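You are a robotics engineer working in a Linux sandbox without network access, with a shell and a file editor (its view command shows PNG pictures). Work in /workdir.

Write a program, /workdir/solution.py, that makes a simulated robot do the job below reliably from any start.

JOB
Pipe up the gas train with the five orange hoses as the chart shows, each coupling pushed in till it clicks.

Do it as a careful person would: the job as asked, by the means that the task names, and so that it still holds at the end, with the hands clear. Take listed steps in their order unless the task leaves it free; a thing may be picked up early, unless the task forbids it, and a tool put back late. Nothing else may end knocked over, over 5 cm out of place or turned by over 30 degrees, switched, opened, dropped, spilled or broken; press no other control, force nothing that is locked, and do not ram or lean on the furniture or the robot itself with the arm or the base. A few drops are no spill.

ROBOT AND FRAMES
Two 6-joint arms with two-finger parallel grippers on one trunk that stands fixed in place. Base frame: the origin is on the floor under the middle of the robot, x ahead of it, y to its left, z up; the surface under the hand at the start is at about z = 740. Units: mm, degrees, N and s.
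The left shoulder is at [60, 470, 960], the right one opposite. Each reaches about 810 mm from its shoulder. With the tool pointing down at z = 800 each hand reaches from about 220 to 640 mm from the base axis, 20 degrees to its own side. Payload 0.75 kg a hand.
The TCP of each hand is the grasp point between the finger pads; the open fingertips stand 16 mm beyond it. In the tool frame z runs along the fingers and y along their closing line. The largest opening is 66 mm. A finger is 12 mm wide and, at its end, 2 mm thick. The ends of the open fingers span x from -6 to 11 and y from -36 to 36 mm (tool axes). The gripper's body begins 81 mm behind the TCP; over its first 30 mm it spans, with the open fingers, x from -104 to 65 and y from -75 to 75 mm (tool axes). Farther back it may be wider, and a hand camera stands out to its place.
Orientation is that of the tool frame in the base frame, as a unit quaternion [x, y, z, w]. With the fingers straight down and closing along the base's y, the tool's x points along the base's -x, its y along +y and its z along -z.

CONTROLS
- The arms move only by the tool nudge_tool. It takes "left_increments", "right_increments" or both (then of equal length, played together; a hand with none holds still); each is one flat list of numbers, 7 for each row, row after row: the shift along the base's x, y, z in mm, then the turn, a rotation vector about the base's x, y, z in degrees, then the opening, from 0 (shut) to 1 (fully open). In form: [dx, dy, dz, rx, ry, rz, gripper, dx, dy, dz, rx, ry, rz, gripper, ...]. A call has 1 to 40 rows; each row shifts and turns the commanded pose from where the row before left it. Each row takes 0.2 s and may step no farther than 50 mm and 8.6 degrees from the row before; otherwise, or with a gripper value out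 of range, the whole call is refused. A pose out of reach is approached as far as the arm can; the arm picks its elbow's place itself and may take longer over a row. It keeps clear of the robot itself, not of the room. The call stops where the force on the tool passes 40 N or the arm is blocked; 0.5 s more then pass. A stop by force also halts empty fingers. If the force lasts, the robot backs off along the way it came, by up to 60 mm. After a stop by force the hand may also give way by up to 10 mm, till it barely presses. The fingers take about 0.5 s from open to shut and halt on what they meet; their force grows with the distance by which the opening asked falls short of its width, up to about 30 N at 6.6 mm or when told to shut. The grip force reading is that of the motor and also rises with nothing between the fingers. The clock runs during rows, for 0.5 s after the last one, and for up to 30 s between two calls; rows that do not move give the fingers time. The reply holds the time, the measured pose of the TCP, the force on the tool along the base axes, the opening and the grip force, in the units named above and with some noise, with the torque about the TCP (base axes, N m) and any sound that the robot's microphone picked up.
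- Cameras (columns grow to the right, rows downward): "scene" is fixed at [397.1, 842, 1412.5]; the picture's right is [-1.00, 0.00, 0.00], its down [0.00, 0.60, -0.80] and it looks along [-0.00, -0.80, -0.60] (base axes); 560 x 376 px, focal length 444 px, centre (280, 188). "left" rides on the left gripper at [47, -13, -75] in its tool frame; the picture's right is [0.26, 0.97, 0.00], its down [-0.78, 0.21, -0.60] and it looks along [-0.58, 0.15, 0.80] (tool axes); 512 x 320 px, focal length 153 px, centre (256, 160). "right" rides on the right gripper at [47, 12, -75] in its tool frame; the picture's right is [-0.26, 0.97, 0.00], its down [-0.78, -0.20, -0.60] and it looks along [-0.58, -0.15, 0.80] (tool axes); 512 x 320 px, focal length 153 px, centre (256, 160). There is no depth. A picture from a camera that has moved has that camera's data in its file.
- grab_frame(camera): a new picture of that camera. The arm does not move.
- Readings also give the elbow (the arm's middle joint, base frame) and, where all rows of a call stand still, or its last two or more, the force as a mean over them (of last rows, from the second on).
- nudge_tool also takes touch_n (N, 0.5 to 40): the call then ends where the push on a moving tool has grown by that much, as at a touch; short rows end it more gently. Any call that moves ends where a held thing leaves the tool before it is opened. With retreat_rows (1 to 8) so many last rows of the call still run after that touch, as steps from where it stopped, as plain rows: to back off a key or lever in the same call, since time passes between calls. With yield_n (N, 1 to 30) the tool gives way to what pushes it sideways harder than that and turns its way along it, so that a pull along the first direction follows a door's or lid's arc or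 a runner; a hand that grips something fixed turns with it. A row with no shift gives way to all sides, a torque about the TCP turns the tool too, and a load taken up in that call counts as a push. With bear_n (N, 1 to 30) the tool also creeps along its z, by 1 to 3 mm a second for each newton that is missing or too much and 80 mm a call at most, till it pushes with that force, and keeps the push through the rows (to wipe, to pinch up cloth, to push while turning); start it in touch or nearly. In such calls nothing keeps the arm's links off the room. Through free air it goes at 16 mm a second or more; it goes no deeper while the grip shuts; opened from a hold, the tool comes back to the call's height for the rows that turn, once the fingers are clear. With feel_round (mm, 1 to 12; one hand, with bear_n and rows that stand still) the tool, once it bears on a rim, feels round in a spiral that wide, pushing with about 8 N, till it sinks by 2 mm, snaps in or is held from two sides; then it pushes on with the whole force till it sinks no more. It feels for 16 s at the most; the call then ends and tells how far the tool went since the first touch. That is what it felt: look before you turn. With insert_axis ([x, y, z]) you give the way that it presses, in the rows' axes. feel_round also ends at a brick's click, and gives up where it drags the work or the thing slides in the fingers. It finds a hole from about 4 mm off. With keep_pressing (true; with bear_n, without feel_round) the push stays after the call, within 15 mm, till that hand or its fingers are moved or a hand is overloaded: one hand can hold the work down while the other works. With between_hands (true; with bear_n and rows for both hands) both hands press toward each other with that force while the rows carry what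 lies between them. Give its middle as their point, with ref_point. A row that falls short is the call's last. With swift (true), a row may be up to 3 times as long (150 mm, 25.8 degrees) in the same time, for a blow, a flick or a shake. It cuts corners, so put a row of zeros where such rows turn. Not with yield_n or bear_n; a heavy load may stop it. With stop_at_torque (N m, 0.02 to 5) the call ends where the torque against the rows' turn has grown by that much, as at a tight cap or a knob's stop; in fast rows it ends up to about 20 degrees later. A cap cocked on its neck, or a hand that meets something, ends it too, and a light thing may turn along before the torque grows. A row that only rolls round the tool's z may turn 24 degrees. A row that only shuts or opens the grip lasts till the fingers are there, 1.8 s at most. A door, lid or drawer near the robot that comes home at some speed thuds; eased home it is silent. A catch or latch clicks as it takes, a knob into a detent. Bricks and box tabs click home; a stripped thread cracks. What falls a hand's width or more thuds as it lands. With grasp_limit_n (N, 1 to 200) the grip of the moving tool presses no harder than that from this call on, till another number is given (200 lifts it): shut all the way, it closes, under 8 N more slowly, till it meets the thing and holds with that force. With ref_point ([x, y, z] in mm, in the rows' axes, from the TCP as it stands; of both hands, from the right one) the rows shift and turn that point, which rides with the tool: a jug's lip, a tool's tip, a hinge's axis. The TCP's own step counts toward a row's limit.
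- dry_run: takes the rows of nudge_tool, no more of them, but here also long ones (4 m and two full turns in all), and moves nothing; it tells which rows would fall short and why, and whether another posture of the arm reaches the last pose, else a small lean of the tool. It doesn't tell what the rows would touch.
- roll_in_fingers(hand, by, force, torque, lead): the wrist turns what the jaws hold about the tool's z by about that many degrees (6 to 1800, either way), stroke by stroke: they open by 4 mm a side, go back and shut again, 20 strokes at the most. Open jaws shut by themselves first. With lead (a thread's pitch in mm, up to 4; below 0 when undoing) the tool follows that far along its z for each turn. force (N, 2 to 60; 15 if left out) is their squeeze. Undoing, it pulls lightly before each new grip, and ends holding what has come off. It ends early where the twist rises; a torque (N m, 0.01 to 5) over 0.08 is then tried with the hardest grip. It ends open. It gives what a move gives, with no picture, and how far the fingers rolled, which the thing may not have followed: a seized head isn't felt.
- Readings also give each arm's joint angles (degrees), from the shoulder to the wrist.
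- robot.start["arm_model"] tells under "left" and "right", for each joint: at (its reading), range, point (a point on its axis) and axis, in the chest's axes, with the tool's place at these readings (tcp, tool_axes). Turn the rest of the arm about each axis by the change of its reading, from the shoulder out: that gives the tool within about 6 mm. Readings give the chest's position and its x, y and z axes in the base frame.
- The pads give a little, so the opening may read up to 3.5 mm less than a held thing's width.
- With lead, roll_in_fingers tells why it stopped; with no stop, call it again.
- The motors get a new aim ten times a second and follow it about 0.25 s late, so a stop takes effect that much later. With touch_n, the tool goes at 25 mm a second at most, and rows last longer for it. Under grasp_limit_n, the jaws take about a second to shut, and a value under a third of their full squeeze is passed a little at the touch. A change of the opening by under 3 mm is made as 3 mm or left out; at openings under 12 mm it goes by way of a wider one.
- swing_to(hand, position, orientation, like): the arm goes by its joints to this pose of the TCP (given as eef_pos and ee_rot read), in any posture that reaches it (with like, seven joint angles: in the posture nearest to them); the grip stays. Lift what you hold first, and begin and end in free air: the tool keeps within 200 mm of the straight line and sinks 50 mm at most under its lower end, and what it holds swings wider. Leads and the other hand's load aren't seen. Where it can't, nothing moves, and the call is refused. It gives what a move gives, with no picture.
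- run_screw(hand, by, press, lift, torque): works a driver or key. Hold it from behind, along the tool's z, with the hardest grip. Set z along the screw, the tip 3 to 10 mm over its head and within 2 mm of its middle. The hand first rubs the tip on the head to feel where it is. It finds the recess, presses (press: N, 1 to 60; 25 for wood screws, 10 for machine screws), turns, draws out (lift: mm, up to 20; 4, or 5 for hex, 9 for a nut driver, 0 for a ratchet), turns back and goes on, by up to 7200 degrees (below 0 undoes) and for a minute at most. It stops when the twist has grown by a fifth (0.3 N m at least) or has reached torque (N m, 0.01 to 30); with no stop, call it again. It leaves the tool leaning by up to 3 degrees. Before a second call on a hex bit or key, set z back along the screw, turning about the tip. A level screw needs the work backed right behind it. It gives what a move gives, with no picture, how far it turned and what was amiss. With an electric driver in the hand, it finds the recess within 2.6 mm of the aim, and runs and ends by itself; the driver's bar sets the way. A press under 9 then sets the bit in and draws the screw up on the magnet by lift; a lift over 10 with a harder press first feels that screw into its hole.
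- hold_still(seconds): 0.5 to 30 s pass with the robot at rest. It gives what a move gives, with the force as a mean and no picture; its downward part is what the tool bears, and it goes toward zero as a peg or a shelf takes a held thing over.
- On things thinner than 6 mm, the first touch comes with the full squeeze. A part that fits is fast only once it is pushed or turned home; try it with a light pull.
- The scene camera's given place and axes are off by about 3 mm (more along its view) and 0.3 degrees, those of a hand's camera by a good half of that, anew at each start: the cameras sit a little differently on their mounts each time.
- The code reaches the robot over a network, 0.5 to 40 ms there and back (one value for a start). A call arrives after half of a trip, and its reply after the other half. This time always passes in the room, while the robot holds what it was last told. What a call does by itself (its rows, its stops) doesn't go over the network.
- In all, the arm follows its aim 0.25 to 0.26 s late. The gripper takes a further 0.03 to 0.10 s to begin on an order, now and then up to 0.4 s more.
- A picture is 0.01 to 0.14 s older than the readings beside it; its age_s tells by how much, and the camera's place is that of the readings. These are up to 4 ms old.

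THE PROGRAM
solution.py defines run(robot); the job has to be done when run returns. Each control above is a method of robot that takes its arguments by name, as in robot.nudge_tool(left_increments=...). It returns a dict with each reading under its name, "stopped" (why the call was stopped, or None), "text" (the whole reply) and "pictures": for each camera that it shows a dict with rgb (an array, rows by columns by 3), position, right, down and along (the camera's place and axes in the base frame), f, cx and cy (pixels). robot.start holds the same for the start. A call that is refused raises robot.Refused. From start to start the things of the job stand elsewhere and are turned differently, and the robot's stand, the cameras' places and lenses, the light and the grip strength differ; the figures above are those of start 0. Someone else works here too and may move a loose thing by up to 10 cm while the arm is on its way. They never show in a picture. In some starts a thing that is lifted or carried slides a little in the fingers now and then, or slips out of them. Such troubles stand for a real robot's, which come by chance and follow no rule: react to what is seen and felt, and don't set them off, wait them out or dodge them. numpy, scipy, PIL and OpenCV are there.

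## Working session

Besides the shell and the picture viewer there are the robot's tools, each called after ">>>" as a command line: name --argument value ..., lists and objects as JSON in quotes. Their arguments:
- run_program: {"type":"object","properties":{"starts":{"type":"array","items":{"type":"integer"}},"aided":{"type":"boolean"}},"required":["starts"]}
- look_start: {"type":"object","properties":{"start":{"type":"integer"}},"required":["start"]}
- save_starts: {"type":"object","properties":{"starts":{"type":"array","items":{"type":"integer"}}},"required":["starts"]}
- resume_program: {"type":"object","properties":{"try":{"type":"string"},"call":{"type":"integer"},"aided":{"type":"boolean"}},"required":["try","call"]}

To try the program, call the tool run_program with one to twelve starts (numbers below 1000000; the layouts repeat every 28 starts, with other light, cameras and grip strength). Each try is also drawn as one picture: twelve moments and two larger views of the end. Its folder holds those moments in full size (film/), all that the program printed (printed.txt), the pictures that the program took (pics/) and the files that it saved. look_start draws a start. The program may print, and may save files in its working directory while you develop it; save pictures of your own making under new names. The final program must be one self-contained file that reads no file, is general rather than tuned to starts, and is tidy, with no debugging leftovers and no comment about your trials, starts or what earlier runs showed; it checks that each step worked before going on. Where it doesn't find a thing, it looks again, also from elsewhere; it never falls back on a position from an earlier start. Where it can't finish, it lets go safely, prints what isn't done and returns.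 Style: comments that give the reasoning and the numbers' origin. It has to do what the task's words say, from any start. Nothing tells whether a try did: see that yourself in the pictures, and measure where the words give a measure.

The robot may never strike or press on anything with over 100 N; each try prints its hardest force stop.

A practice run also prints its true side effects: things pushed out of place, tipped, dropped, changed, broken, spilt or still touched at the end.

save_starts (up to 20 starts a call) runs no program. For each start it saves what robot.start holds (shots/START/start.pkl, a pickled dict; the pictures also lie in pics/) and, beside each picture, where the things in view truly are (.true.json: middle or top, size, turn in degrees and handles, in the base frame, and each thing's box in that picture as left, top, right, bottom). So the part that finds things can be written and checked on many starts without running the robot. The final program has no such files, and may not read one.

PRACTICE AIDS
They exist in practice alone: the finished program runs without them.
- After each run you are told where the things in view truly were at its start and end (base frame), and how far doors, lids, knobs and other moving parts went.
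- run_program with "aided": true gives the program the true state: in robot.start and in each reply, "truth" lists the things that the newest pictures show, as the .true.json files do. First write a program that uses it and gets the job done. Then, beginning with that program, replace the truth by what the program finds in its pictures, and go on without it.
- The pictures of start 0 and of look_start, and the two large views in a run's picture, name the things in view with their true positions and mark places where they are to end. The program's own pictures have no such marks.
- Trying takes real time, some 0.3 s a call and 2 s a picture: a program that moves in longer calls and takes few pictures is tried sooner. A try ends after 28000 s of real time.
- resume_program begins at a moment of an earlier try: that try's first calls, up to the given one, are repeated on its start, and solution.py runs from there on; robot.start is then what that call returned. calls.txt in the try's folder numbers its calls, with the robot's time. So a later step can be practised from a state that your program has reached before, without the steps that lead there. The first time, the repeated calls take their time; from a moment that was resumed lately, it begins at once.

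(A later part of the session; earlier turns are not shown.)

```bash
cd /workdir && cat src/b_see.py
```

```text
# ---------------------------------------------------------------- the things of the job

# The rack, measured in the pictures. Its frame: y along the row of vessels, x away from the
# robot, origin on the floor under its middle.
TABLE, SOCKET_TOP, PITCH = 740., 866., 115.
TABLE_DEPTH = 345.  # from the rack to the table's front edge
HEAD_HALF, HEAD_BEVEL = np.array([16., 37., 9.1]), 2.5
RING_RADIUS, RING_HEIGHT, BORE_RADIUS = 9.35, 10., 3.5
VESSELS = ["NITROGEN", "WASHER", "TRAP", "DRYER", "BUBBLER", "FLASK"]  # from +y to -y
# Hue, its tolerance and the least saturation of each vessel's head; the first is black.
HEAD_COLOURS = [None, (49, 10, .55), (358, 11, .45), (218, 16, .5), (275, 22, .35), (138, 28, .35)]
HEADS = np.array([[0, (2.5 - k) * PITCH, SOCKET_TOP - RING_HEIGHT - HEAD_HALF[2]] for k in range(6)])
PORTS = {f"{VESSELS[k]} {name}": np.array([0, HEADS[k, 1] + offset, SOCKET_TOP])
         for k, pairs in enumerate([[("OUT", 0)]] + [[("IN", 22), ("OUT", -22)]] * 3
                                   + [[("IN", 0)], [("IN", 22), ("OUT", -22)]])
         for name, offset in pairs}
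# The hoses as the chart shows them.
PAIRS = [("NITROGEN OUT", "TRAP IN"), ("TRAP OUT", "WASHER IN"), ("WASHER OUT", "DRYER IN"),
         ("DRYER OUT", "FLASK IN"), ("FLASK OUT", "BUBBLER IN")]

# A coupling. Its frame: origin in the middle of the white hex nut, z toward the stem's tip.
NUT_HALF, NUT_CORNER, NUT_FLAT, NUT_BEVEL = 11.1, 8.05, 7., .8
STEM_RADIUS, TIP = 3.3, 23.8
SLEEVE_LENGTH, SLEEVE_RADII, HOSE_RADIUS, HOSE_LENGTH = 11., (4.7, 3.9), 3.5, 320.
SPAN = HOSE_LENGTH + 2 * (SLEEVE_LENGTH + NUT_HALF)  # from nut to nut of a straight hose


# ---------------------------------------------------------------- pictures

def ramp(x, width):
    """A soft step from 0 to 1 around x = 0."""
    return np.clip(x / width + .5, 0, 1).astype(np.float32)


def balanced(rgb):
    """The picture without its camera's colour cast. Most of the room is grey, and on average
    shows with 2 per cent more red and blue than green."""
    pixels = cv2.resize(rgb, None, fx=.25, fy=.25, interpolation=cv2.INTER_AREA).reshape(-1, 3).astype(np.float32)
    pixels = np.vstack([pixels[(pixels.min(1) > 70) & (pixels.max(1) < 245)], np.ones(3)])
    gains = np.clip([1.02, 1, 1.02] / np.median(pixels / pixels[:, 1:2], 0), .85, 1.15)
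    return (rgb * gains).astype(np.float32)


class View:
    """A picture with its camera's place (eye) and axes (right, down, along as columns)."""

    def __init__(self, picture):
        self.image = balanced(picture["rgb"])
        self.size = np.array(self.image.shape[1::-1])
        self.focal, self.centre = picture["f"], np.array([picture["cx"], picture["cy"]])
        self.eye = np.array(picture["position"], float)
        self.axes = Rotation.from_matrix(np.c_[picture["right"], picture["down"], picture["along"]]).as_matrix()
        self.clear = np.ones(self.size[::-1], np.float32)  # where no finger is in the way
        smooth = cv2.GaussianBlur(self.image, (0, 0), .7) / 255
        hue, self.saturation, self.value = cv2.split(cv2.cvtColor(smooth, cv2.COLOR_RGB2HSV))
        self.red, self.pale = smooth[..., 0].copy(), smooth.min(2)
        self.orange = ramp(11 - abs(hue - 19), 3) * ramp(self.saturation - .45, .12) * (self.value > .08)
        self.heads = [ramp(.45 - self.value, .1) * ramp(.35 - self.saturation, .1)]
        for centre, spread, least in HEAD_COLOURS[1:]:
            self.heads.append(ramp(spread - abs((hue - centre + 180) % 360 - 180), 4)
                              * ramp(self.saturation - least, .12) * (self.value > .06))

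    def depth(self, points):
        return (points - self.eye) @ self.axes[:, 2]

    def project(self, points):
        local = (points - self.eye) @ self.axes
        return local[..., :2] / np.maximum(local[..., 2:], 1) * self.focal + self.centre

    def sees(self, points, border=3):
        pixels = self.project(points)
        return ((self.depth(points) > 15) & (pixels > border).all(-1) & (pixels < self.size - border).all(-1)
                & (sample(self.clear, pixels) > .5))

    def ray(self, pixels):
        flat = (np.asarray(pixels) - self.centre) / self.focal
        return unit(np.concatenate([flat, np.ones_like(flat[..., :1])], -1) @ self.axes.T)


def sample(image, pixels):
    """Image values at pixels of any shape (..., 2); zero outside the picture."""
    flat = (pixels.reshape(-1, 2) - .5).astype(np.float32)
    count = len(flat)
    flat = np.resize(flat, (count // 1024 + 1, 1024, 2))
    values = cv2.remap(image, flat, None, cv2.INTER_LINEAR)
    return values.reshape((-1,) + image.shape[2:])[:count].reshape(pixels.shape[:-1] + image.shape[2:])


class Outline:
    """Points on a model's visible edges, each with its tangent, outward direction and kind."""

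    def __init__(self):
        self.parts = []

    def add(self, points, tangent, outward, kind, shown=True):
        points = np.atleast_2d(points)
        columns = [np.broadcast_to(c, (len(points), 3)) for c in (points, tangent, outward)]
        table = np.column_stack(columns + [np.full(len(points), kind)])
        self.parts.append(table[np.broadcast_to(shown, len(points))])

    def arrays(self):
        table = np.vstack(self.parts)
        return table[:, :3], table[:, 3:6], table[:, 6:9], table[:, 9].astype(int)


def fit_edges(views, model, origin, axes, pivot, prior, schedule, x=np.zeros(6)):
    """Shift and turn (about pivot) a model till its outline lies on the pictures' edges.

    Each outline point weighs all edges within reach of it, the nearer and stronger the more; the
    schedule narrows reach and tolerance (pixels) step by step. prior is the covariance of the six
    numbers sought. Returns them, their information matrix and each kind's share of found edges.
    """
    hold = np.linalg.inv(prior)
    for reach, tolerance in schedule:
        spin = turn(x[3:])
        at, frame = pivot + x[:3] + spin @ (origin - pivot), spin @ axes
        rows = [edge_candidates(view, model, at, frame, pivot + x[:3], reach, tolerance > 2) for view in views]
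        jac, offsets, strength, kinds = [np.concatenate(column) for column in zip(*rows)]
        step = np.zeros(6)
        for _ in range(6):
            weight = strength * np.exp(-.5 * ((offsets - (jac @ step)[:, None]) / tolerance)**2)
            total = weight.sum(1)
            target = (weight * offsets).sum(1) / (total + 1e-9)
            trust = total / (total + .15) / (3 * tolerance**2)  # neighbouring points err alike
            information = jac.T @ (jac * trust[:, None])
            step = np.linalg.solve(information + hold, jac.T @ (trust * target) - hold @ x)
        x = x + step
    return x, information, kinds, np.minimum(total, 1)


def edge_candidates(view, model, origin, axes, pivot, reach, coarse):
    """For each outline point: how it moves across its edge with the model, and the places and
    strengths of the picture's edges on the line across."""
    points, tangents, outward, kinds = model.outline((view.eye - origin) @ axes, coarse)
    points = origin + points @ axes.T
    shown = view.sees(points)
    points, tangents, outward, kinds = points[shown], tangents[shown] @ axes.T, outward[shown] @ axes.T, kinds[shown]
    pixels = view.project(points)
    along = unit(view.project(points + .1 * tangents) - pixels)
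    across = along[:, ::-1] * [-1, 1]
    across *= np.sign(((view.project(points + .1 * outward) - pixels) * across).sum(1))[:, None]
    offsets = np.arange(-reach - 2, reach + 2.1, .5)
    line = pixels[:, None] + offsets[:, None] * across[:, None]
    colour = sum(sample(view.image, line + s * along[:, None]) for s in (-.8, 0, .8)) / 3
    change = colour[:, 5:-3] - colour[:, 3:-5]
    contrast = norm(change, axis=2) / (colour[:, 4:-4].mean(2) + 25)
    before, after = np.roll(contrast, 1, 1), np.roll(contrast, -1, 1)
    peak = (contrast >= before) & (contrast > after)
    peak[:, [0, -1]] = False
    places = offsets[4:-4] + peak * .25 * (after - before) / np.maximum(2 * contrast - before - after, 1e-6)
    strength = peak * model.likely(view, kinds, line, change.sum(2)) * contrast**2 / (contrast**2 + model.FAINT**2)
    normal = across @ view.axes[:, :2].T - np.outer((across * (pixels - view.centre)).sum(1) / view.focal, view.axes[:, 2])
    normal *= (view.focal / view.depth(points))[:, None]
    return np.c_[normal, np.cross(points - pivot, normal)], places, strength, kinds


class RackModel:
    """The heads' outlines (kinds 0 to 5, by head) and the socket rings."""
    RING_FOOT, BORE, RING = 10, 20, 21  # a ring's foot lies on head number kind - RING_FOOT
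    FAINT = .12  # an edge with this change of colour per pixel counts half

    def __init__(self, plugged=()):
        self.plugged = plugged

    def outline(self, eye, coarse):
        edges, inner = Outline(), HEAD_HALF - HEAD_BEVEL
        for k, centre in enumerate(HEADS):
            seen_from = eye - centre
            for axis, count in enumerate((5, 14, 4)):
                i, j = (axis + 1) % 3, (axis + 2) % 3
                for si, sj in ((1, 1), (1, -1), (-1, 1), (-1, -1)):
                    if (seen_from[i] * si > HEAD_HALF[i]) == (seen_from[j] * sj > HEAD_HALF[j]):
                        continue  # an edge is on the outline where just one of its faces shows
                    p = np.zeros((count, 3))
                    p[:, axis] = np.linspace(-1, 1, count) * (HEAD_HALF[axis] - 3.5)
                    p[:, i], p[:, j] = si * inner[i], sj * inner[j]
                    out = unit(np.cross(np.eye(3)[axis], p - seen_from))
                    out *= np.sign(out[:, i] * si + out[:, j] * sj)[:, None]
                    edges.add(centre + p + out * HEAD_BEVEL, np.eye(3)[axis], out, k)
        angles = np.arange(16) * np.pi / 8
        radial = np.c_[np.cos(angles), np.sin(angles), 0 * angles]
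        tangent = np.cross(UP, radial)
        for name, centre in ({} if coarse else PORTS).items():
            seen_from = eye - centre
            toward = level(seen_from)
            front, free = radial @ toward, name not in self.plugged
            edges.add(centre + radial * BORE_RADIUS, tangent, radial, self.BORE, free and seen_from[2] > .2 * norm(seen_from))
            edges.add(centre + radial * RING_RADIUS - UP * RING_HEIGHT, tangent, radial,
                      self.RING_FOOT + VESSELS.index(name.split()[0]), (front > .2) & (seen_from[2] > 0))
            edges.add(centre + radial * (RING_RADIUS - .3) - UP * .3, tangent, radial, self.RING,
                      (front < -.1) & (free and seen_from[2] > 0))
            sine = min(RING_RADIUS / norm(seen_from[:2]), 1)
            for s in (1, -1):
                out = s * np.cross(UP, toward) * np.sqrt(1 - sine**2) + toward * sine
                edges.add(centre + out * RING_RADIUS - np.outer([.25, .45, .65, .85], UP) * RING_HEIGHT, UP, out, self.RING)
        arrays = edges.arrays()
        shown = ~self.hidden(eye, arrays[0])
        return [a[shown] for a in arrays]

    @staticmethod
    def hidden(eye, points):
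        """Which points have a head or a ring between them and the eye."""
        sight = eye - points
        sight[abs(sight) < 1e-6] = 1e-6
        near, far = [(HEADS[:, None] + s * (HEAD_HALF - 1) - points) / sight for s in (-1, 1)]
        enter, leave = np.minimum(near, far).max(2), np.maximum(near, far).min(2)
        by_head = ((leave > enter) & (enter > 0) & (enter < 1)).any(0)
        off = points[:, :2] - np.array(list(PORTS.values()))[:, None, :2]
        length = (sight[:, :2]**2).sum(1)
        nearest = -(off * sight[:, :2]).sum(2) / length
        half = np.sqrt(np.maximum((RING_RADIUS + .7)**2 - ((off + nearest[..., None] * sight[:, :2])**2).sum(2), 0) / length)
        low, high = np.sort([(z - points[:, 2]) / sight[:, 2] for z in (SOCKET_TOP - RING_HEIGHT, SOCKET_TOP + .7)], 0)
        enter, leave = np.maximum(nearest - half, low), np.minimum(nearest + half, high)
        return by_head | ((leave > enter) & (enter > 0) & (norm(off, axis=2) > RING_RADIUS + 1)).any(0)

    def likely(self, view, kinds, line, brightening):
        """A head's edge has its colour on one side only; black, and a bore, are the darker side."""
        colour = np.zeros(line.shape[:2])
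        for k, mask in enumerate(view.heads):
            rows = (kinds == k) | (kinds == self.RING_FOOT + k)
            colour[rows] = sample(mask, line[rows])
        inside, outside, kinds = colour[:, :-8], colour[:, 8:], kinds[:, None]
        return np.select([kinds == 0, kinds < self.RING_FOOT, kinds == self.RING_FOOT, kinds < self.BORE, kinds == self.BORE],
                         [inside * (brightening > 0), inside * (1 - outside), outside * (brightening < 0),
                          outside * (1 - inside), brightening > 0], 1.)


def head_points():
    """Points on the top and front of each head, shape (6, n, 3)."""
    top = [[x, y, HEAD_HALF[2]] for x in (-12, 12) for y in (-32, -16, 0, 16, 32)]
    front = [[-HEAD_HALF[0], y, 0] for y in (-32, 0, 32)]
    return HEADS[:, None] + np.array(top + front)


def find_rack(views):
    """The rack's origin and axes that put the most heads on their colours.

    The chart's labels have the same colours but not the heads' spacing. The masks are widened by
    the 12 mm or so that an uncalibrated hand camera errs by.
    """
    step, best = 4., (-1,)
    xs, ys = np.arange(300, 801, step), np.arange(-750, 751, step)
    grid = np.stack(np.broadcast_arrays(xs[:, None], ys, SOCKET_TOP - RING_HEIGHT - 3), -1)
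    maps = np.zeros((5,) + grid.shape[:2], np.float32)
    for view in views:
        pixels, shown = view.project(grid), view.sees(grid)
        for k in range(5):
            mask = sample(view.heads[k + 1], pixels) * shown
            inside = cv2.blur(mask, (17, 9))
            maps[k] += cv2.GaussianBlur(np.clip(inside - 1.3 * cv2.blur(mask, (41, 33)), 0, .4), (0, 0), 2) / .4
    for yaw in np.arange(-30, 31, 1.5) * DEG:
        total = 0
        for k in range(5):
            dx, dy = about(2, yaw)[:2, 1] * HEADS[k + 1, 1] / step
            total = total + np.sqrt(cv2.warpAffine(maps[k], np.array([[1, 0, -dy], [0, 1, -dx]]), maps[k].shape[::-1]))
        i, j = np.unravel_index(total.argmax(), total.shape)
        best = max(best, (total[i, j], xs[i], ys[j], yaw))
    return np.array([best[1], best[2], 0.]), about(2, best[3])


def rough_turn(view, origin, axes):
    """The turn of the rack about the camera, up to 9 degrees a way, that best puts the coloured
    heads on their colours and the gaps between them off these."""
    heads = origin + head_points()[1:] @ axes.T
    around = origin + (HEADS[1:, None] + [[0, 52, 0], [0, -52, 0], [32, 0, 14], [-30, 0, -12]]) @ axes.T
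    masks = [cv2.GaussianBlur(mask, (0, 0), 2) for mask in view.heads[1:]]
    best = np.zeros(3)
    for span, step in ((9, 1.5), (1, .5)):
        ticks = np.arange(-span, span + .1, step) * DEG
        turns = best + np.stack(np.meshgrid(ticks, ticks, ticks), -1).reshape(-1, 3)
        spins, score = turn(turns).transpose(0, 2, 1), -(norm(turns, axis=1) / (15 * DEG))**2
        for mask, on, off in zip(masks, heads, around):
            for points, weight in ((on, 1), (off, -.5)):
                score += weight * sample(mask, view.project(view.eye + (points - view.eye) @ spins)).mean(1)
        best = turns[score.argmax()]
    return best


# ---------------------------------------------------------------- calibration

# One finger's hull in tool axes, y counted outward from its pad; measured from its silhouettes.
FINGER = np.array([[-6, .5, 16], [9.5, .5, 16], [9.5, 3, 16], [16, 22, -27], [20, 37, -36], [22, 38, -50],
                   [24, 36, -68], [15, 5, -68], [-20, 7, -60]])


class Calibration:
    """A Kalman filter for where the rack stands and how each arm truly sits.

    The motors' readings miss the hand by degrees, but nearly all of that is a fixed offset on each
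    joint, and the rest the camera's seat. Every picture of the rack refines these.
    State: the rack's shift and turn (6), then for each arm its joint offsets (6) and its camera's
    shift and turn in tool axes (6).
    """
    FIRST = {"left": 6, "right": 18}
    SCATTER = np.diag([.4] * 3 + [.12 * DEG] * 3)**2  # what changes from posture to posture

    def __init__(self, start):
        self.mounts = {}
        for side in self.FIRST:
            view = View(start["pictures"][side])
            tool = Rotation.from_quat(start[side + "_ee_rot"]).as_matrix()
            self.mounts[side] = (view.eye - start[side + "_eef_pos"]) @ tool, tool.T @ view.axes
        self.begin(np.zeros(3), np.eye(3))

    def begin(self, origin, axes):
        self.guess, self.state = (origin, axes), np.zeros(30)
        arm = [*np.array([.7, .5, .5, 2.5, 2.5, 2.5]) * DEG, 1.5, 1.5, 1.5, *[.2 * DEG] * 3]
        self.cov = np.diag([30, 30, .01, 1e-4, 1e-4, 4 * DEG] + arm + arm)**2

    def rack(self):
        return self.guess[0] + self.state[:3], about(2, self.state[5]) @ self.guess[1]

    def offsets(self, side):
        return self.state[self.FIRST[side]:][:6]

    def mount(self, side):
        """The camera's place and axes in tool axes."""
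        seat = self.state[self.FIRST[side] + 6:][:6]
        return self.mounts[side][0] + seat[:3], turn(seat[3:]) @ self.mounts[side][1]

    def adopt(self, view, side, q, width):
        """Note which hand took a fresh picture, at which read joint angles, and what its fingers hide."""
        tool = view.axes @ self.mounts[side][1].T
        view.side, view.q = side, follow(side, q, view.eye - tool @ self.mounts[side][0], tool, 2.)
        view.eye, view.axes = self.mount(side)
        hidden = np.zeros(view.size[::-1], np.uint8)
        for s in (1, -1):
            corners = view.project((FINGER + [0, width / 2, 0]) * [1, s, 1])
            cv2.fillConvexPoly(hidden, cv2.convexHull(corners.round().astype(np.int32)), 1)
        view.clear = 1 - hidden.astype(np.float32)
        self.place(view)

    def place(self, view):
        """Put the view's camera where the filter expects it."""
        tcp, tool = forward(view.side, view.q + self.offsets(view.side))
        eye, axes = self.mount(view.side)
        view.eye, view.axes = tcp + tool @ eye, tool @ axes

    def tool_pose(self, view):
        eye, axes = self.mount(view.side)
        tool = view.axes @ axes.T
        return view.eye - tool @ eye, tool

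    def effect(self, view):
        """How the state moves the rack as this camera sees it: shift and turn about the eye."""
        first, q = self.FIRST[view.side], view.q + self.offsets(view.side)
        effect = np.zeros((6, 30))
        effect[:, :6] = np.eye(6)
        effect[:3, 5] = np.cross(UP, view.eye - self.rack()[0])
        effect[:, first:first + 6] = -jacobian(view.side, q, view.eye)
        effect[:, first + 6:first + 12] = -np.kron(np.eye(2), forward(view.side, q)[1])
        return effect

    def update(self, view, plugged=()):
        """Fit the rack in a view, learn from it and correct the view's pose. False if not seen."""
        self.place(view)
        effect, (origin, axes) = self.effect(view), self.rack()
        expected = effect @ self.cov @ effect.T + self.SCATTER
        vague = np.trace(expected[3:, 3:]) > (1.2 * DEG)**2 or np.trace(expected[:3, :3]) > 6**2
        first = np.r_[0, 0, 0, rough_turn(view, origin, axes) if vague else np.zeros(3)]
        schedule = ([(14, 7), (10, 4), (8, 3)] if vague else [(6, 2.5)]) + [(4, 1.5), (3, .8), (2, .5)]
        x, information, kinds, found = fit_edges([view], RackModel(plugged), origin, axes, view.eye,
                                                 expected, schedule, first)
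        hold, heads = np.linalg.inv(expected), found[kinds < 6]
        view.fit = heads.mean() if len(heads) else 0, len(heads), found.sum(), x @ hold @ x #D
        # In the hand's shadow few of the heads' edges show; that will do once a false fit is unlikely.
        if len(heads) < 8 or heads.mean() < (.36 if vague else .2) or found.sum() < 20 or x @ hold @ x > 40:
            return False
        gain = self.cov @ effect.T @ hold
        self.state = self.state + gain @ x
        self.cov = self.cov - gain @ (expected - np.linalg.inv(hold + information)) @ gain.T
        seen_at, seen_axes = view.eye + x[:3] + turn(x[3:]) @ (origin - view.eye), turn(x[3:]) @ axes
        origin, axes = self.rack()
        view.eye, view.axes = origin + axes @ (seen_axes.T @ (view.eye - seen_at)), axes @ seen_axes.T @ view.axes
        return True
```

```bash
cd /workdir && cat src/c_find.py; cat dev/tap.py; cat dev/e20.py
```

```text
# ---------------------------------------------------------------- finding couplings

class CouplingModel:
    """The edges of nut, stem and sleeve. The nut has flats toward its y axis."""
    PLAIN, SLEEVE, BEVEL, REAR = range(4)
    FAINT = .08  # in the hand's shadow the nut is nearly as grey as the table

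    def outline(self, eye, coarse):
        edges, toward = Outline(), level(eye)
        side, distance = np.cross(UP, toward), norm(eye[:2])
        shade = 6.5 * eye[2] / max(distance, 1)  # how much of stem or sleeve the nut hides
        for s in (1, -1):
            out = s * side + toward * 4 / distance
            along = np.linspace(1.5, TIP - NUT_HALF - 2.5, 6)
            edges.add(out * STEM_RADIUS + np.outer(NUT_HALF + along, UP), UP, out, self.PLAIN, along > -shade)
            along = np.linspace(.12, .88, 5) * SLEEVE_LENGTH
            radii = np.interp(along, [0, SLEEVE_LENGTH], SLEEVE_RADII)
            edges.add(np.outer(radii, out) - np.outer(NUT_HALF + along, UP), UP, out, self.SLEEVE, along > shade)
        angles = np.linspace(-.6, .6, 5)
        rim = np.outer(np.cos(angles), toward) * np.sign(TIP - eye[2]) + np.outer(np.sin(angles), side)
        edges.add(rim * (STEM_RADIUS - .7) + UP * TIP, np.cross(UP, rim), UP, self.PLAIN)
        corners = np.array([heading(k * 60 * DEG) for k in range(6)]) * NUT_CORNER
        middles = (corners + np.roll(corners, -1, 0)) / 2
        facing = ((eye - middles) * middles).sum(1) > .06 * norm(eye) * NUT_FLAT
        for k in range(6):
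            inner = facing[k] and facing[k - 1]
            edges.add(corners[k] + np.outer(np.linspace(-.8, .8, 5) * NUT_HALF, UP), UP, unit(corners[k]),
                      self.PLAIN, (facing[k] or facing[k - 1]) and not (inner and coarse))
            flat = unit(corners[(k + 1) % 6] - corners[k])
            points = middles[k] + np.outer([-2.3, 0, 2.3], flat)
            free = abs(points @ side) > SLEEVE_RADII[0] + .5
            edges.add(points + UP * NUT_HALF, flat, UP, self.PLAIN, facing[k] | free & (eye[2] > NUT_HALF))
            edges.add(points - UP * (NUT_HALF - NUT_BEVEL), flat, -UP, self.BEVEL, facing[k] and not coarse)
            edges.add(points * (1 - NUT_BEVEL / NUT_FLAT) - UP * NUT_HALF, flat, -UP, self.REAR,
                      free & ~facing[k] if eye[2] < -NUT_HALF else facing[k])
        return edges.arrays()

    def likely(self, view, kinds, line, brightening):
        """The nut's rear bevel catches the light. Taking one of its edges for the other would
        misjudge the nut's length, and so its distance, by 2 per cent."""
        orange = sample(view.orange, line)
        inside, outside, kinds = orange[:, :-8], orange[:, 8:], kinds[:, None]
        return np.select([kinds == self.SLEEVE, kinds == self.BEVEL, kinds == self.REAR],
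                         [inside * (1 - outside), brightening > 0, brightening < 0], 1 - inside)


class Coupling:
    """A coupling's place: the nut's centre, and its frame, whose z is the way the stem points."""

    def __init__(self, centre, axis, flat=UP):
        across = unit(np.cross(flat + [1e-3, 2e-3, 0], axis))
        self.centre, self.frame = centre, np.c_[across, np.cross(axis, across), axis]
        self.score, self.trouble = 0., 0.  # how surely it is seen, and how awkwardly it lies

    @property
    def tip(self):
        return self.centre + self.axis * TIP

    @property
    def axis(self):
        return self.frame[:, 2]

    @property
    def lying(self):
        return self.centre[2] < TABLE + 22 and abs(self.axis[2]) < .35

    def moved(self, origin, axes):
        """The same coupling, given in a frame that has this origin and these axes."""
        return Coupling(origin + axes @ self.centre, axes @ self.axis, axes @ self.frame[:, 1])

    def within(self, origin, axes):
        return self.moved(-origin @ axes, axes.T)

    def fit(self, views, shift, spin, reach=4, axes=np.eye(3)):
        """A copy refined by the edges in the views; its score is the share of edges found. shift and
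        spin (degrees) are the doubts in its place and turn: one number, or one for each of the axes."""
        prior = np.zeros((6, 6))
        prior[:3, :3] = axes * np.square(shift) @ axes.T
        prior[3:, 3:] = axes * np.square(spin) @ axes.T * DEG**2 + np.outer(self.axis, self.axis) * (6 * DEG)**2
        schedule = [step for step in [(9, 4.5), (6, 2.5), (4, 1.5), (3, .8), (2, .5), (2, .5)] if step[0] <= reach]
        x, _, kinds, found = fit_edges(views, CouplingModel(), self.centre, self.frame, self.centre, prior, schedule)
        found = found[kinds != CouplingModel.BEVEL]  # it shows only from close by
        fitted = Coupling(self.centre + x[:3], *(turn(x[3:]) @ self.frame).T[:0:-1])
        fitted.score = found.mean() if len(found) else 0.
        return fitted

    def fit_any_roll(self, *how):
        """The same where it is not known which way the nut's flats face."""
        return surest(Coupling(self.centre, self.axis, turn(self.axis * roll * DEG) @ self.frame[:, 1]).fit(*how)
                      for roll in (0, 15, 30, 45))

    def laid(self):
        """Flat on the table, if it seems nearly so: the table tells better than a picture."""
        if abs(self.centre[2] - TABLE - NUT_FLAT) > 4 or abs(self.axis[2]) > .2:
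            return self
        return Coupling(self.centre * [1, 1, 0] + UP * (TABLE + NUT_FLAT), level(self.axis))


def surest(couplings):
    return max(couplings, key=lambda c: c.score, default=None)


# Probes around the place where the hose enters the nut: mm toward the tip, and across.
PROBES = np.array([[-3, 0], [-8, 0], [-14, 0], [-21, 0],  # hose
                   [4, 3], [4, -3], [11, 3], [11, -3], [18, 3], [18, -3],  # nut
                   [4, 13], [4, -13], [16, 13], [16, -13], [28, 7], [28, -7], [-7, 10], [-7, -10]], np.float32)


def end_score(view, pixels, along, across):
    """How much the picture looks like a hose ending in a nut, from 0 to 1. along and across are
    the pixel steps of a millimetre. The hose's own red tells how bright white is just there."""
    probes = pixels[..., None, :] + PROBES[:, :1] * along[..., None, :] + PROBES[:, 1:] * across[..., None, :]
    orange, pale = sample(view.orange, probes), sample(view.pale, probes)
    white = sample(view.red, probes[..., :4, :]).mean(-1) + .02
    nut, around = pale[..., 4:10].mean(-1) / white, pale[..., 10:] / white[..., None]
    contrast = ramp(abs(nut[..., None] - around) - .14, .2).mean(-1)
    return (orange[..., :4].mean(-1)**2 * (1 - orange[..., 4:10].mean(-1))**3 * (1 - orange[..., 10:].mean(-1))**2
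            * ramp(nut - .68, .55) * (.2 + .8 * contrast))


def coupling_score(views, centres, axes):
    """The views' joint support for couplings at these places; near views that see them side-on count most."""
    support, weights = 0, .3
    for view in views:
        rears, sight = centres - axes * NUT_HALF, unit(centres - view.eye)
        pixels, normal = view.project(rears), np.cross(axes, sight)
        along, across = view.project(rears + axes) - pixels, view.project(rears + unit(normal)) - pixels
        weight = (view.sees(centres) & view.sees(rears - axes * 12)) * np.minimum(2 * norm(along, axis=-1), 1) * norm(normal, axis=-1)
        support, weights = support + weight * end_score(view, pixels, along, across), weights + weight
    return support / weights


def hose_ends(view):
    """Pixels and picture directions of all that looks like a hose's end."""
    solid = (view.orange > .5).astype(np.uint8)
    rim = cv2.morphologyEx(solid, cv2.MORPH_GRADIENT, np.ones((2, 2), np.uint8)) > 0
    bright = cv2.dilate(view.pale, np.ones((5, 5), np.uint8)) > .5 * cv2.dilate(view.red * solid, np.ones((3, 3), np.uint8))
    pixels = np.argwhere(rim & bright & (view.clear > 0))[:, ::-1].astype(np.float32)
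    # The hose's width gives the scale; its direction is sought.
    radius = cv2.dilate(cv2.distanceTransform(solid, cv2.DIST_L2, 3), np.ones((9, 9), np.uint8))
    scale = np.maximum(sample(radius, pixels) - .3, 1.1)[:, None, None] / SLEEVE_RADII[1]
    ways = np.array([heading(a)[:2] for a in np.arange(24) * 15 * DEG], np.float32)
    scores = np.max([end_score(view, pixels[:, None], ways * scale * size, ways[:, ::-1] * [-1, 1] * scale)
                     for size in (.6, 1.)], 0) if len(pixels) else np.zeros((0, 1))
    ends = []
    for k in np.argsort(-scores.max(1)):
        if scores[k].max() < .3 or len(ends) == 24:
            break
        way = ways[scores[k].argmax()]
        if all(norm(pixels[k] - p) > 12 * scale[k].item() or way @ w < 0 for p, w in ends):
            ends.append((pixels[k], way))
    return ends


def find_couplings(views, allowed):
    """Couplings in the region where allowed(points) holds, best first.

    A hose end in one picture leaves a distance and a slant open. Either it lies on the table, or
    the other views settle them; the edges decide between the two.
    """
    guesses, slants = [], np.linspace(-48, 48, 9)[:, None] * DEG
    for view in views:
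        for pixel, way in hose_ends(view):
            ray = view.ray(pixel)
            sideways = unit(view.ray(pixel + way) - ray)
            rears = view.eye + np.outer(np.arange(70, 1500, 4), ray)
            rears = rears[allowed(rears) & (rears[:, 2] > TABLE + 12)]
            slanted = np.cos(slants) * sideways + np.sin(slants) * ray
            slanted = slanted[slanted[:, 2] < .2]  # a loose end does not point up
            options = [((rears[:, None] + slanted * NUT_HALF).reshape(-1, 3), np.tile(slanted, (len(rears), 1)), False)]
            if ray[2] < -.2:
                rears = view.eye + np.outer((TABLE + NUT_FLAT + np.array([0, 4, 8, 12]) - view.eye[2]) / ray[2], ray)
                rears, flat = rears[allowed(rears)], unit(sideways - ray * sideways[2] / ray[2])
                options.append((rears + flat * NUT_HALF, np.tile(flat, (len(rears), 1)), True))
            for centres, axes, lying in options:
                if len(centres):
                    scores = coupling_score(views, centres, axes) - lying * .006 * (centres[:, 2] - TABLE - NUT_FLAT)
                    guesses.append((scores.max(), lying, Coupling(centres[scores.argmax()], axes[scores.argmax()])))
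    found, tried = [], []
    for score, lying, c in sorted(guesses, key=lambda guess: -guess[0]):
        if score > .25 and not any(lying == other and norm(c.centre - at) < 6 for at, other in tried):
            tried.append((c.centre, lying))
            c = c.fit(views, (3, 3, 1.5), (4, 4, 12)) if lying else c.fit_any_roll(views, 3, 12)
            c.score = np.sqrt(coupling_score(views, c.centre, c.axis)) * ramp(c.score - .4, .5) * (1 if lying else .75)
            found.append(c)

    def echoes(c, other):
        """Whether c is the other again, or is in the air just where some picture shows the other."""
        sights = [unit(other.centre - view.eye) for view in views if not c.lying]
        return min(norm(np.cross(c.centre - other.centre, sights), axis=1) if sights else [np.inf]) < 7 or norm(c.centre - other.centre) < 13

    kept = []
    for c in sorted(found, key=lambda c: -c.score):
        if c.score > .2 and not any(echoes(c, other) for other in kept):
            kept.append(c)
    return kept


def sleeve_foot(view, top):
    """The height over a socket at which a grey nut gives way to an orange sleeve, or None. Of all
    a coupling's edges this one is the surest, whatever is behind it and however it leans."""
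    heights, toward = np.arange(6, 44, .25), view.eye - top
    grid = top + heights[:, None, None] * UP + np.arange(-6, 6.1, .5)[:, None] * unit(np.cross(UP, toward))
    red, _, blue = np.moveaxis(sample(view.image, view.project(grid)), -1, 0)
    warmth = cv2.blur((red - blue) / (red + blue + 10), (9, 1))[:, 4:-4]
    below, above = [np.array([warmth[k + a:k + b].mean(0) for k in range(40, 124)]) for a, b in ((-32, 0), (0, 24))]
    k, column = np.unravel_index((above - below - abs(below)).argmax(), above.shape)
    profile = warmth[k + 20:k + 60, column]
    low, high = profile[:8].mean(), profile[-8:].mean()
    orange = sample(view.orange, view.project(grid[k + 48:k + 68, column + 2:column + 7])).mean()
    if high - low < .25 or low > .2 or orange < .4:  # else it is a label on the chart
        return None
    height = heights[k + 60] - .25 * np.clip((profile - low) / (high - low), 0, 1).sum()
    slope = (toward[2] - height) / norm(toward[:2])  # what shows is the near rim of sleeve or nut
    blur = .8 * norm(toward) / view.focal  # the bright nut spreads by nearly a pixel
    return height + slope * (SLEEVE_RADII[0] if slope > 0 else NUT_FLAT) - blur


def standing(views, top):
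    """How high a nut stands over the socket at top, to about 0.5 mm, or None if the views show none there."""
    feet = [foot for foot in (sleeve_foot(view, top) for view in views) if foot is not None]
    if not feet:
        return None
    gap = np.mean(feet) - 2 * NUT_HALF
    c = Coupling(top + UP * (NUT_HALF + gap), -UP, heading(0)).fit_any_roll(views, (1, 1, .7), 3)
    print("   standing %.2f gap %.1f" % (c.score, gap)) #D
    return gap if c.score > .3 and gap > -2.5 else None


def refind(coupling, view, radius):
    """The coupling as a near view shows it, within radius of where it was thought to be, or None.
    One view says little about distance, so that stays near the old estimate, or the table's."""
    normal = UP if coupling.lying else unit(coupling.centre - view.eye)
    side = unit(np.cross(normal, coupling.axis))
    ticks = np.arange(-radius, radius + .1, 2.)
    u, v, angle = [g.reshape(-1, 1) for g in np.meshgrid(ticks, ticks, np.arange(-30, 31, 10) * DEG)]
    centres, axes = coupling.centre + u * side + v * np.cross(side, normal), turn(angle * normal) @ coupling.axis
    scores = coupling_score([view], centres, axes) * np.exp(-(u**2 + v**2) / (2 * radius)**2 - angle**2 / 2)[:, 0]
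    best = scores.argmax()
    moved = Coupling(centres[best], axes[best], coupling.frame[:, 1])
    guesses, tries, doubts = [(coupling, 3, 0), (moved, 8, .06)], [], np.c_[side, np.cross(normal, side), normal]
    if coupling.lying and moved.laid() is moved:  # it seems to rest on a hose, but may be on the table after all
        sight = moved.centre - view.eye
        guesses.append((Coupling(view.eye + sight * (TABLE + NUT_FLAT - view.eye[2]) / sight[2], level(moved.axis)), 8, .02))
    for c, spin, handicap in guesses:
        c = c.laid().fit_any_roll([view], (2.5, 2.5, 1 if c.laid() is not c else 2), (2, 2, spin), 6, doubts)
        support = coupling_score([view], c.centre, c.axis)
        c.score = (c.score + .5 * support - handicap) * (support > .08)
        tries.append(c)
    best = surest(tries)
    print("   refind %.2f" % scores.max(), [round(c.score, 2) for c in tries], best.centre - coupling.centre, best.axis, coupling.axis) #D
    return best if best.score > .5 else None


def hose_gaps(view):
    """Each pixel's distance from a hose. Far off, a hose is two pixels wide and loses its colour,
    but it is still more orange than what lies around it."""
    light = np.log(cv2.GaussianBlur(view.image, (0, 0), .6) + 15)
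    warmth = np.clip((light[..., :2] - light[..., 1:]) * [1.5, 1.2] * 60 + 128, 0, 255)
    around = np.dstack([cv2.medianBlur(warmth[..., k].astype(np.uint8), 15) for k in range(2)])
    thin = ((warmth - around).min(2) > 6.5) & (view.value > .15)
    return cv2.distanceTransform((~thin & (view.orange < .3)).astype(np.uint8), cv2.DIST_L2, 3)


def trace(views, coupling, hanging):
    """Follow a hose in the views from this coupling to its other one.

    A beam search lays smooth curves of the hose's length, 10 mm at a time, and keeps those that run
    on orange in most views. Returns the curve, the other coupling and how well the views bear them out.
    """
    step, beam, length = 10., 500, SPAN - 2 * NUT_HALF
    gaps = [hose_gaps(view) for view in views]
    bends = np.array([[0., 0.]] + [heading(k * 2 * np.pi / count)[:2] * size
                                   for size, count in ((.12, 6), (.27, 10), (.5, 12)) for k in range(count)])

    def misfit(points):
        """0 on the hose and 1 well off it, over the views; what a view can't see counts half. On the
        table, where one view is enough to fix a place, such a view has little say."""
        seen = np.array([view.sees(points) for view in views])
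        off = [sample(gap, view.project(points)) * view.depth(points) / view.focal / 5 for view, gap in zip(views, gaps)]
        return np.average(np.where(seen, np.minimum(off, 1), .5), 0, np.where(seen | hanging, 1, .15))

    def unlikely(points, ways, left):
        """A hanging hose comes down from among the finished ones; a loose one lies low and about straight."""
        if hanging:
            return np.maximum(points[..., 2] - SOCKET_TOP - .7 * left, 0) / 30
        return np.maximum(points[..., 2] - TABLE - 10, 0) / 60 + 6 * (1 - (ways * unit(points - coupling.centre)).sum(-1))

    ways, costs, best = np.array([-coupling.axis]), np.zeros(1), (np.inf,)
    curves = np.array([coupling.centre + np.outer([NUT_HALF, NUT_HALF + step], ways[0])])
    for count in range(2, int((length + 30) / step)):
        side = unit(np.cross(ways, [.36, .48, .8]))
        onward = unit(ways[:, None] + bends[:, :1] * side[:, None] + bends[:, 1:] * np.cross(ways, side)[:, None])
        points = curves[:, -1:] + step * onward
        total = (costs[:, None] + misfit(points) + .9 * (bends**2).sum(1) + np.maximum(TABLE + 2 - points[..., 2], 0) / 3
                 + unlikely(points, onward, length - count * step))
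        points, onward, total = points.reshape(-1, 3), onward.reshape(-1, 3), total.ravel()
        order = np.argsort(total)[:beam * 8]
        cells = np.c_[points[order] / 4, onward[order] * 4].round()  # alike curves would crowd out the rest
        order = order[np.sort(np.unique(cells, axis=0, return_index=True)[1])[:beam]]
        curves = np.concatenate([curves[order // len(bends)], points[order, None]], 1)
        ways, costs = onward[order], total[order]
        for past in (-3, 0, 3) if count * step > length - 20 else ():
            centres = curves[:, -1] + ways * (NUT_HALF + past)
            merit = costs / count - .4 * coupling_score(views, centres, ways) + .15 * ((count * step + past - length) / 20)**2
            k = merit.argmin()
            best = min(best, (merit[k], curves[k], Coupling(centres[k], ways[k])), key=lambda b: b[0])
    return best[1], best[2].fit(views, 3, 8), 1 - misfit(best[1]).mean()


def stretch(curve, lengths):
    """Points of a curve, and its directions there, at these lengths along it."""
    marks = np.r_[0, np.cumsum(norm(np.diff(curve, axis=0), axis=1))]
    behind, points, ahead = [np.stack([np.interp(np.add(lengths, d), marks, x) for x in curve.T], -1) for d in (-8, 0, 8)]
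    return points, unit(ahead - behind)


class Hose(NamedTuple):
    """A loose hose: its curve from tip to tip, the couplings found on it, and how surely it is seen."""
    curve: np.ndarray
    ends: list
    quality: float


def find_hoses(views, allowed):
    hoses = []
    for c in find_couplings(views, allowed):
        own = [hose for hose in hoses if len(hose.ends) == 1 and norm(hose.curve[-1] - c.tip) < 25]
        if own:
            own[0].ends.append(c)
        elif c.score > .3:
            curve, other, quality = trace(views, c, hanging=False)
            hoses.append(Hose(np.vstack([c.tip, curve[:-1], other.centre, other.tip]), [c], quality))
    return hoses


def dimming(view, curve, lengths):
    """The share by which a hose's bright crest fades over these lengths along it, or None if that
    does not show. The crest is the way along the hose whose dimmest point is brightest."""
    bare = TIP + NUT_HALF + SLEEVE_LENGTH
    points, ways = stretch(curve, np.arange(max(lengths[0] - 12, bare), min(lengths[-1] + 12, bare + HOSE_LENGTH - 8)))
    if len(points) < 12:
        return .1  # only its nut is there, which either hides the other hose or does not
    if not view.sees(points).all():
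        return None
    band = points[:, None] + np.arange(-6, 6.1, .4)[:, None] * unit(np.cross(ways, UP))[:, None]
    glow = sample(view.red - view.pale, view.project(band))
    crest = glow[0]
    for row in glow[1:]:
        crest = np.minimum(row, np.max([crest, np.r_[crest[1:], 0], np.r_[0, crest[:-1]]], 0))
    return 1 - crest.max() / max(min(glow[:4].max(), glow[-4:].max()), .01)


def crossing(views, hose, other):
    """Where two hoses meet and the chance that the first lies under the second; None if they don't.
    The lower one is dimmed there by the upper one's shadow, though only by some 5 per cent."""
    lengths = np.arange(0, SPAN + 2 * TIP, 2.)
    points, others = stretch(hose.curve, lengths)[0], stretch(other.curve, lengths)[0]
    near = norm(points[:, None, :2] - others[:, :2], axis=2) < 8
    if not near.any():
        return None
    dims = [(dimming(view, hose.curve, lengths[near.any(1)]), dimming(view, other.curve, lengths[near.any(0)])) for view in views]
    lead = [own - others for own, others in dims if own is not None and others is not None]
    return points[near.any(1)].mean(0), .1 + .8 * ramp(np.mean(lead or [0]), .12)


def awkwardness(coupling, hose, hoses, views, edge):
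    """A cost for beginning with this coupling: for doubt, for things where the fingers would come
    down, and for hoses on top. These slide down the lifted one to its far end, swinging about their
    own end, and must not go over the table's edge (its x). A hose that is near it comes first."""
    across = unit(np.cross(coupling.axis, UP))
    fingers = coupling.centre - UP * 2 + [a * coupling.axis + b * across for a in (-12, -4, 4) for b in (-17, -12, 12, 17)]
    shown = np.array([view.sees(fingers) for view in views])
    orange = (shown * [sample(view.orange, view.project(fingers)) for view in views]).sum(0) / (shown.sum(0) + .5)
    cost = (4 * orange.max() + 4 * (not coupling.lying) + 8 * (coupling.centre[2] > TABLE + 50) + 6 * max(.7 - coupling.score, 0)
            + 15 * max(.75 - hose.quality, 0) - 3 * (hose.curve[:, 0].min() < edge + 20))
    far = hose.curve[-1 if coupling is hose.ends[0] else 0]
    for other in (other for other in hoses if other is not hose and other.quality > .65):
        cost += 3 * any(norm(fingers - c.centre, axis=1).min() < 13 for c in other.ends)
        place, under = crossing(views, hose, other) or (far, 0)
        for pivot in other.curve[[0, -1]]:
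            swung = pivot + unit(far - pivot) * SPAN
            cost += under * (2 + 10 * ramp(norm(pivot - place) - SPAN / 2, 150) * ramp(edge + 20 - swung[0], 100))
    return cost


def confirmed(guess, views):
    """A coupling as near views bear it out, or None. In the hand's shadow its nut may be as grey as
    the table, so the edges count more than its whiteness."""
    if not views:
        return None
    c = guess.fit_any_roll(views, 3, 8, 6)
    print("   close", len(views), c.centre, c.axis, "%.2f %.2f" % (c.score, coupling_score(views, c.centre, c.axis))) #D
    return c if c.score + .5 * coupling_score(views, c.centre, c.axis) > .45 else None


import pickle as _pk, time as _tm, traceback as _tb, builtins as _bi, copy as _cp
np.set_printoptions(precision=1, suppress=True, linewidth=190, legacy='1.25')
LOG = []; _out = open('out.txt', 'w'); _tap = []; _job = []
def print(*a): _bi.print('[%d]' % (_tap[0].n if _tap else 0), *a, file=_out, flush=True)
def note(tag, **kw): LOG.append(dict(note=tag, **kw))
def _plain(o):
    if isinstance(o, Coupling): return ('Coupling', dict(o.__dict__))
    return o
def snapshot():
    if not _job: return None
    j = _job[0]; skip = ('robot', 'calibration', 'room', 'arms', 'arm')
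    return _cp.deepcopy(dict(job={k: _plain(v) for k, v in j.__dict__.items() if k not in skip}, side=j.arm.side, cal=j.calibration.__dict__,
        room={k: v for k, v in j.room.__dict__.items() if k not in skip}, arms={s: {k: v for k, v in a.__dict__.items() if k not in skip} for s, a in j.arms.items()}))
def restore(robot, S):
    start = robot.start; robot.start = _pk.load(open('/workdir/shots/0/start.pkl', 'rb'))
    j = Job(robot); robot.start = start
    for k, v in S['job'].items():
        if isinstance(v, tuple) and v[:1] == ('Coupling',): c = Coupling(UP, UP); c.__dict__.update(v[1]); v = c
        setattr(j, k, v)
    j.calibration.__dict__.update(S['cal']); j.room.__dict__.update(S['room'])
    for s, a in j.arms.items(): a.__dict__.update(S['arms'][s])
    j.arm = j.arms[S['side']]
    return j
def resumed(robot, run, n):
    L = _pk.load(open('/workdir/runs/%s/log.pkl' % run, 'rb')); robot.n = n
    return restore(robot, [l for l in L if l.get('n') == n + 1][0]['before'])
class Tap:
    def __init__(s, robot):
        s._r = robot; s.start = robot.start; s.Refused = robot.Refused; s.n = 0; s.truth = robot.start.get('truth'); _tap.append(s); s.time = 0
    def __getattr__(s, name):
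        f = getattr(s._r, name)
        def call(**kw):
            t = _tm.time(); before = snapshot()
            try: r = f(**kw)
            except s.Refused as e: print('REFUSED', name, e); raise
            s.n += 1
            keep = {k: v for k, v in r.items() if k != 'pictures'}
            if r.get('pictures'):
                keep['pictures'] = {c: {**{k: v for k, v in p.items() if k != 'rgb'}, 'png': cv2.imencode('.png', p['rgb'])[1]} for c, p in r['pictures'].items()}
                s.truth = r.get('truth')
            s.time = r.get('time', s.time)
            LOG.append(dict(call=name, kw=kw, r=keep, n=s.n, real=_tm.time() - t, before=before)); s.last = r
            return r
        return call
def _truth(self, tag, c):
    T = [t for t in (_tap[0].truth or []) if t['name'] == 'hose coupling']
    if T:
        t = min(T, key=lambda t: norm(t['centre'] - c.centre))
        print('      true', tag, t['centre'], 'seen-true', c.centre - t['centre'], 'tilt true', t['tilt'], 'seen %.0f' % (np.arccos(abs(c.axis[2])) / DEG))
Body.truth = _truth
_init = Job.__init__
def _hook(self, robot): _init(self, robot); _job[:] = [self]
Job.__init__ = _hook
_run = run
def run(robot):
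    t = _tm.time(); tap = Tap(robot)
    try: _run(tap)
    except Exception: print(_tb.format_exc()); _bi.print(_tb.format_exc()[-300:])
    finally:
        _pk.dump(LOG, open('log.pkl', 'wb')); _bi.print('real %.0f s, %d calls' % (_tm.time() - t, tap.n))

# fault injection: the held coupling is dropped at chosen moments
_send = Arm.send; _plug = Fitter.plug; _F = dict(count=0, left=None, rng=None, drops=0)
def _plugged(self, move, anchor=None):
    if _F['rng'] is None: _F['rng'] = np.random.default_rng(int(abs(self.robot.start['left_eef_pos'][0] * 977 + self.robot.start['right_eef_pos'][1] * 131)))
    _F['count'] += 1; _F['left'] = None
    if _F['drops'] < 4 and _F['rng'].random() < .42: _F['left'] = int(_F['rng'].choice([0, 1, 1, 1, 2, 2, 3, 3, 4, 5]))
    _F['second'] = anchor is not None
    return _plug(self, move, anchor)
def _dropping(self, aims, grip=None, **options):
    job = _job[0]
    if _F['left'] is not None and job.held is not None and self.width < 18 and self.grip == 0:
        if _F['left'] == 0:
            _F['left'] = None; _F['drops'] += 1
            k = int(_F['rng'].integers(0, len(aims))) + 1
            _send(self, aims[:k], **options); print('DROP', 'second' if _F['second'] else 'first', job.room.local(self.pose()[0]))
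            _send(self, [self.aim], .42, rest=5); _send(self, [self.aim], 0., rest=3)
            if k < len(aims): _send(self, aims[k:], **options)
            self.stopped = 'the held thing left the tool'
            return False
        _F['left'] -= 1
    return _send(self, aims, grip, **options)
Arm.send = _dropping; Fitter.plug = _plugged
```

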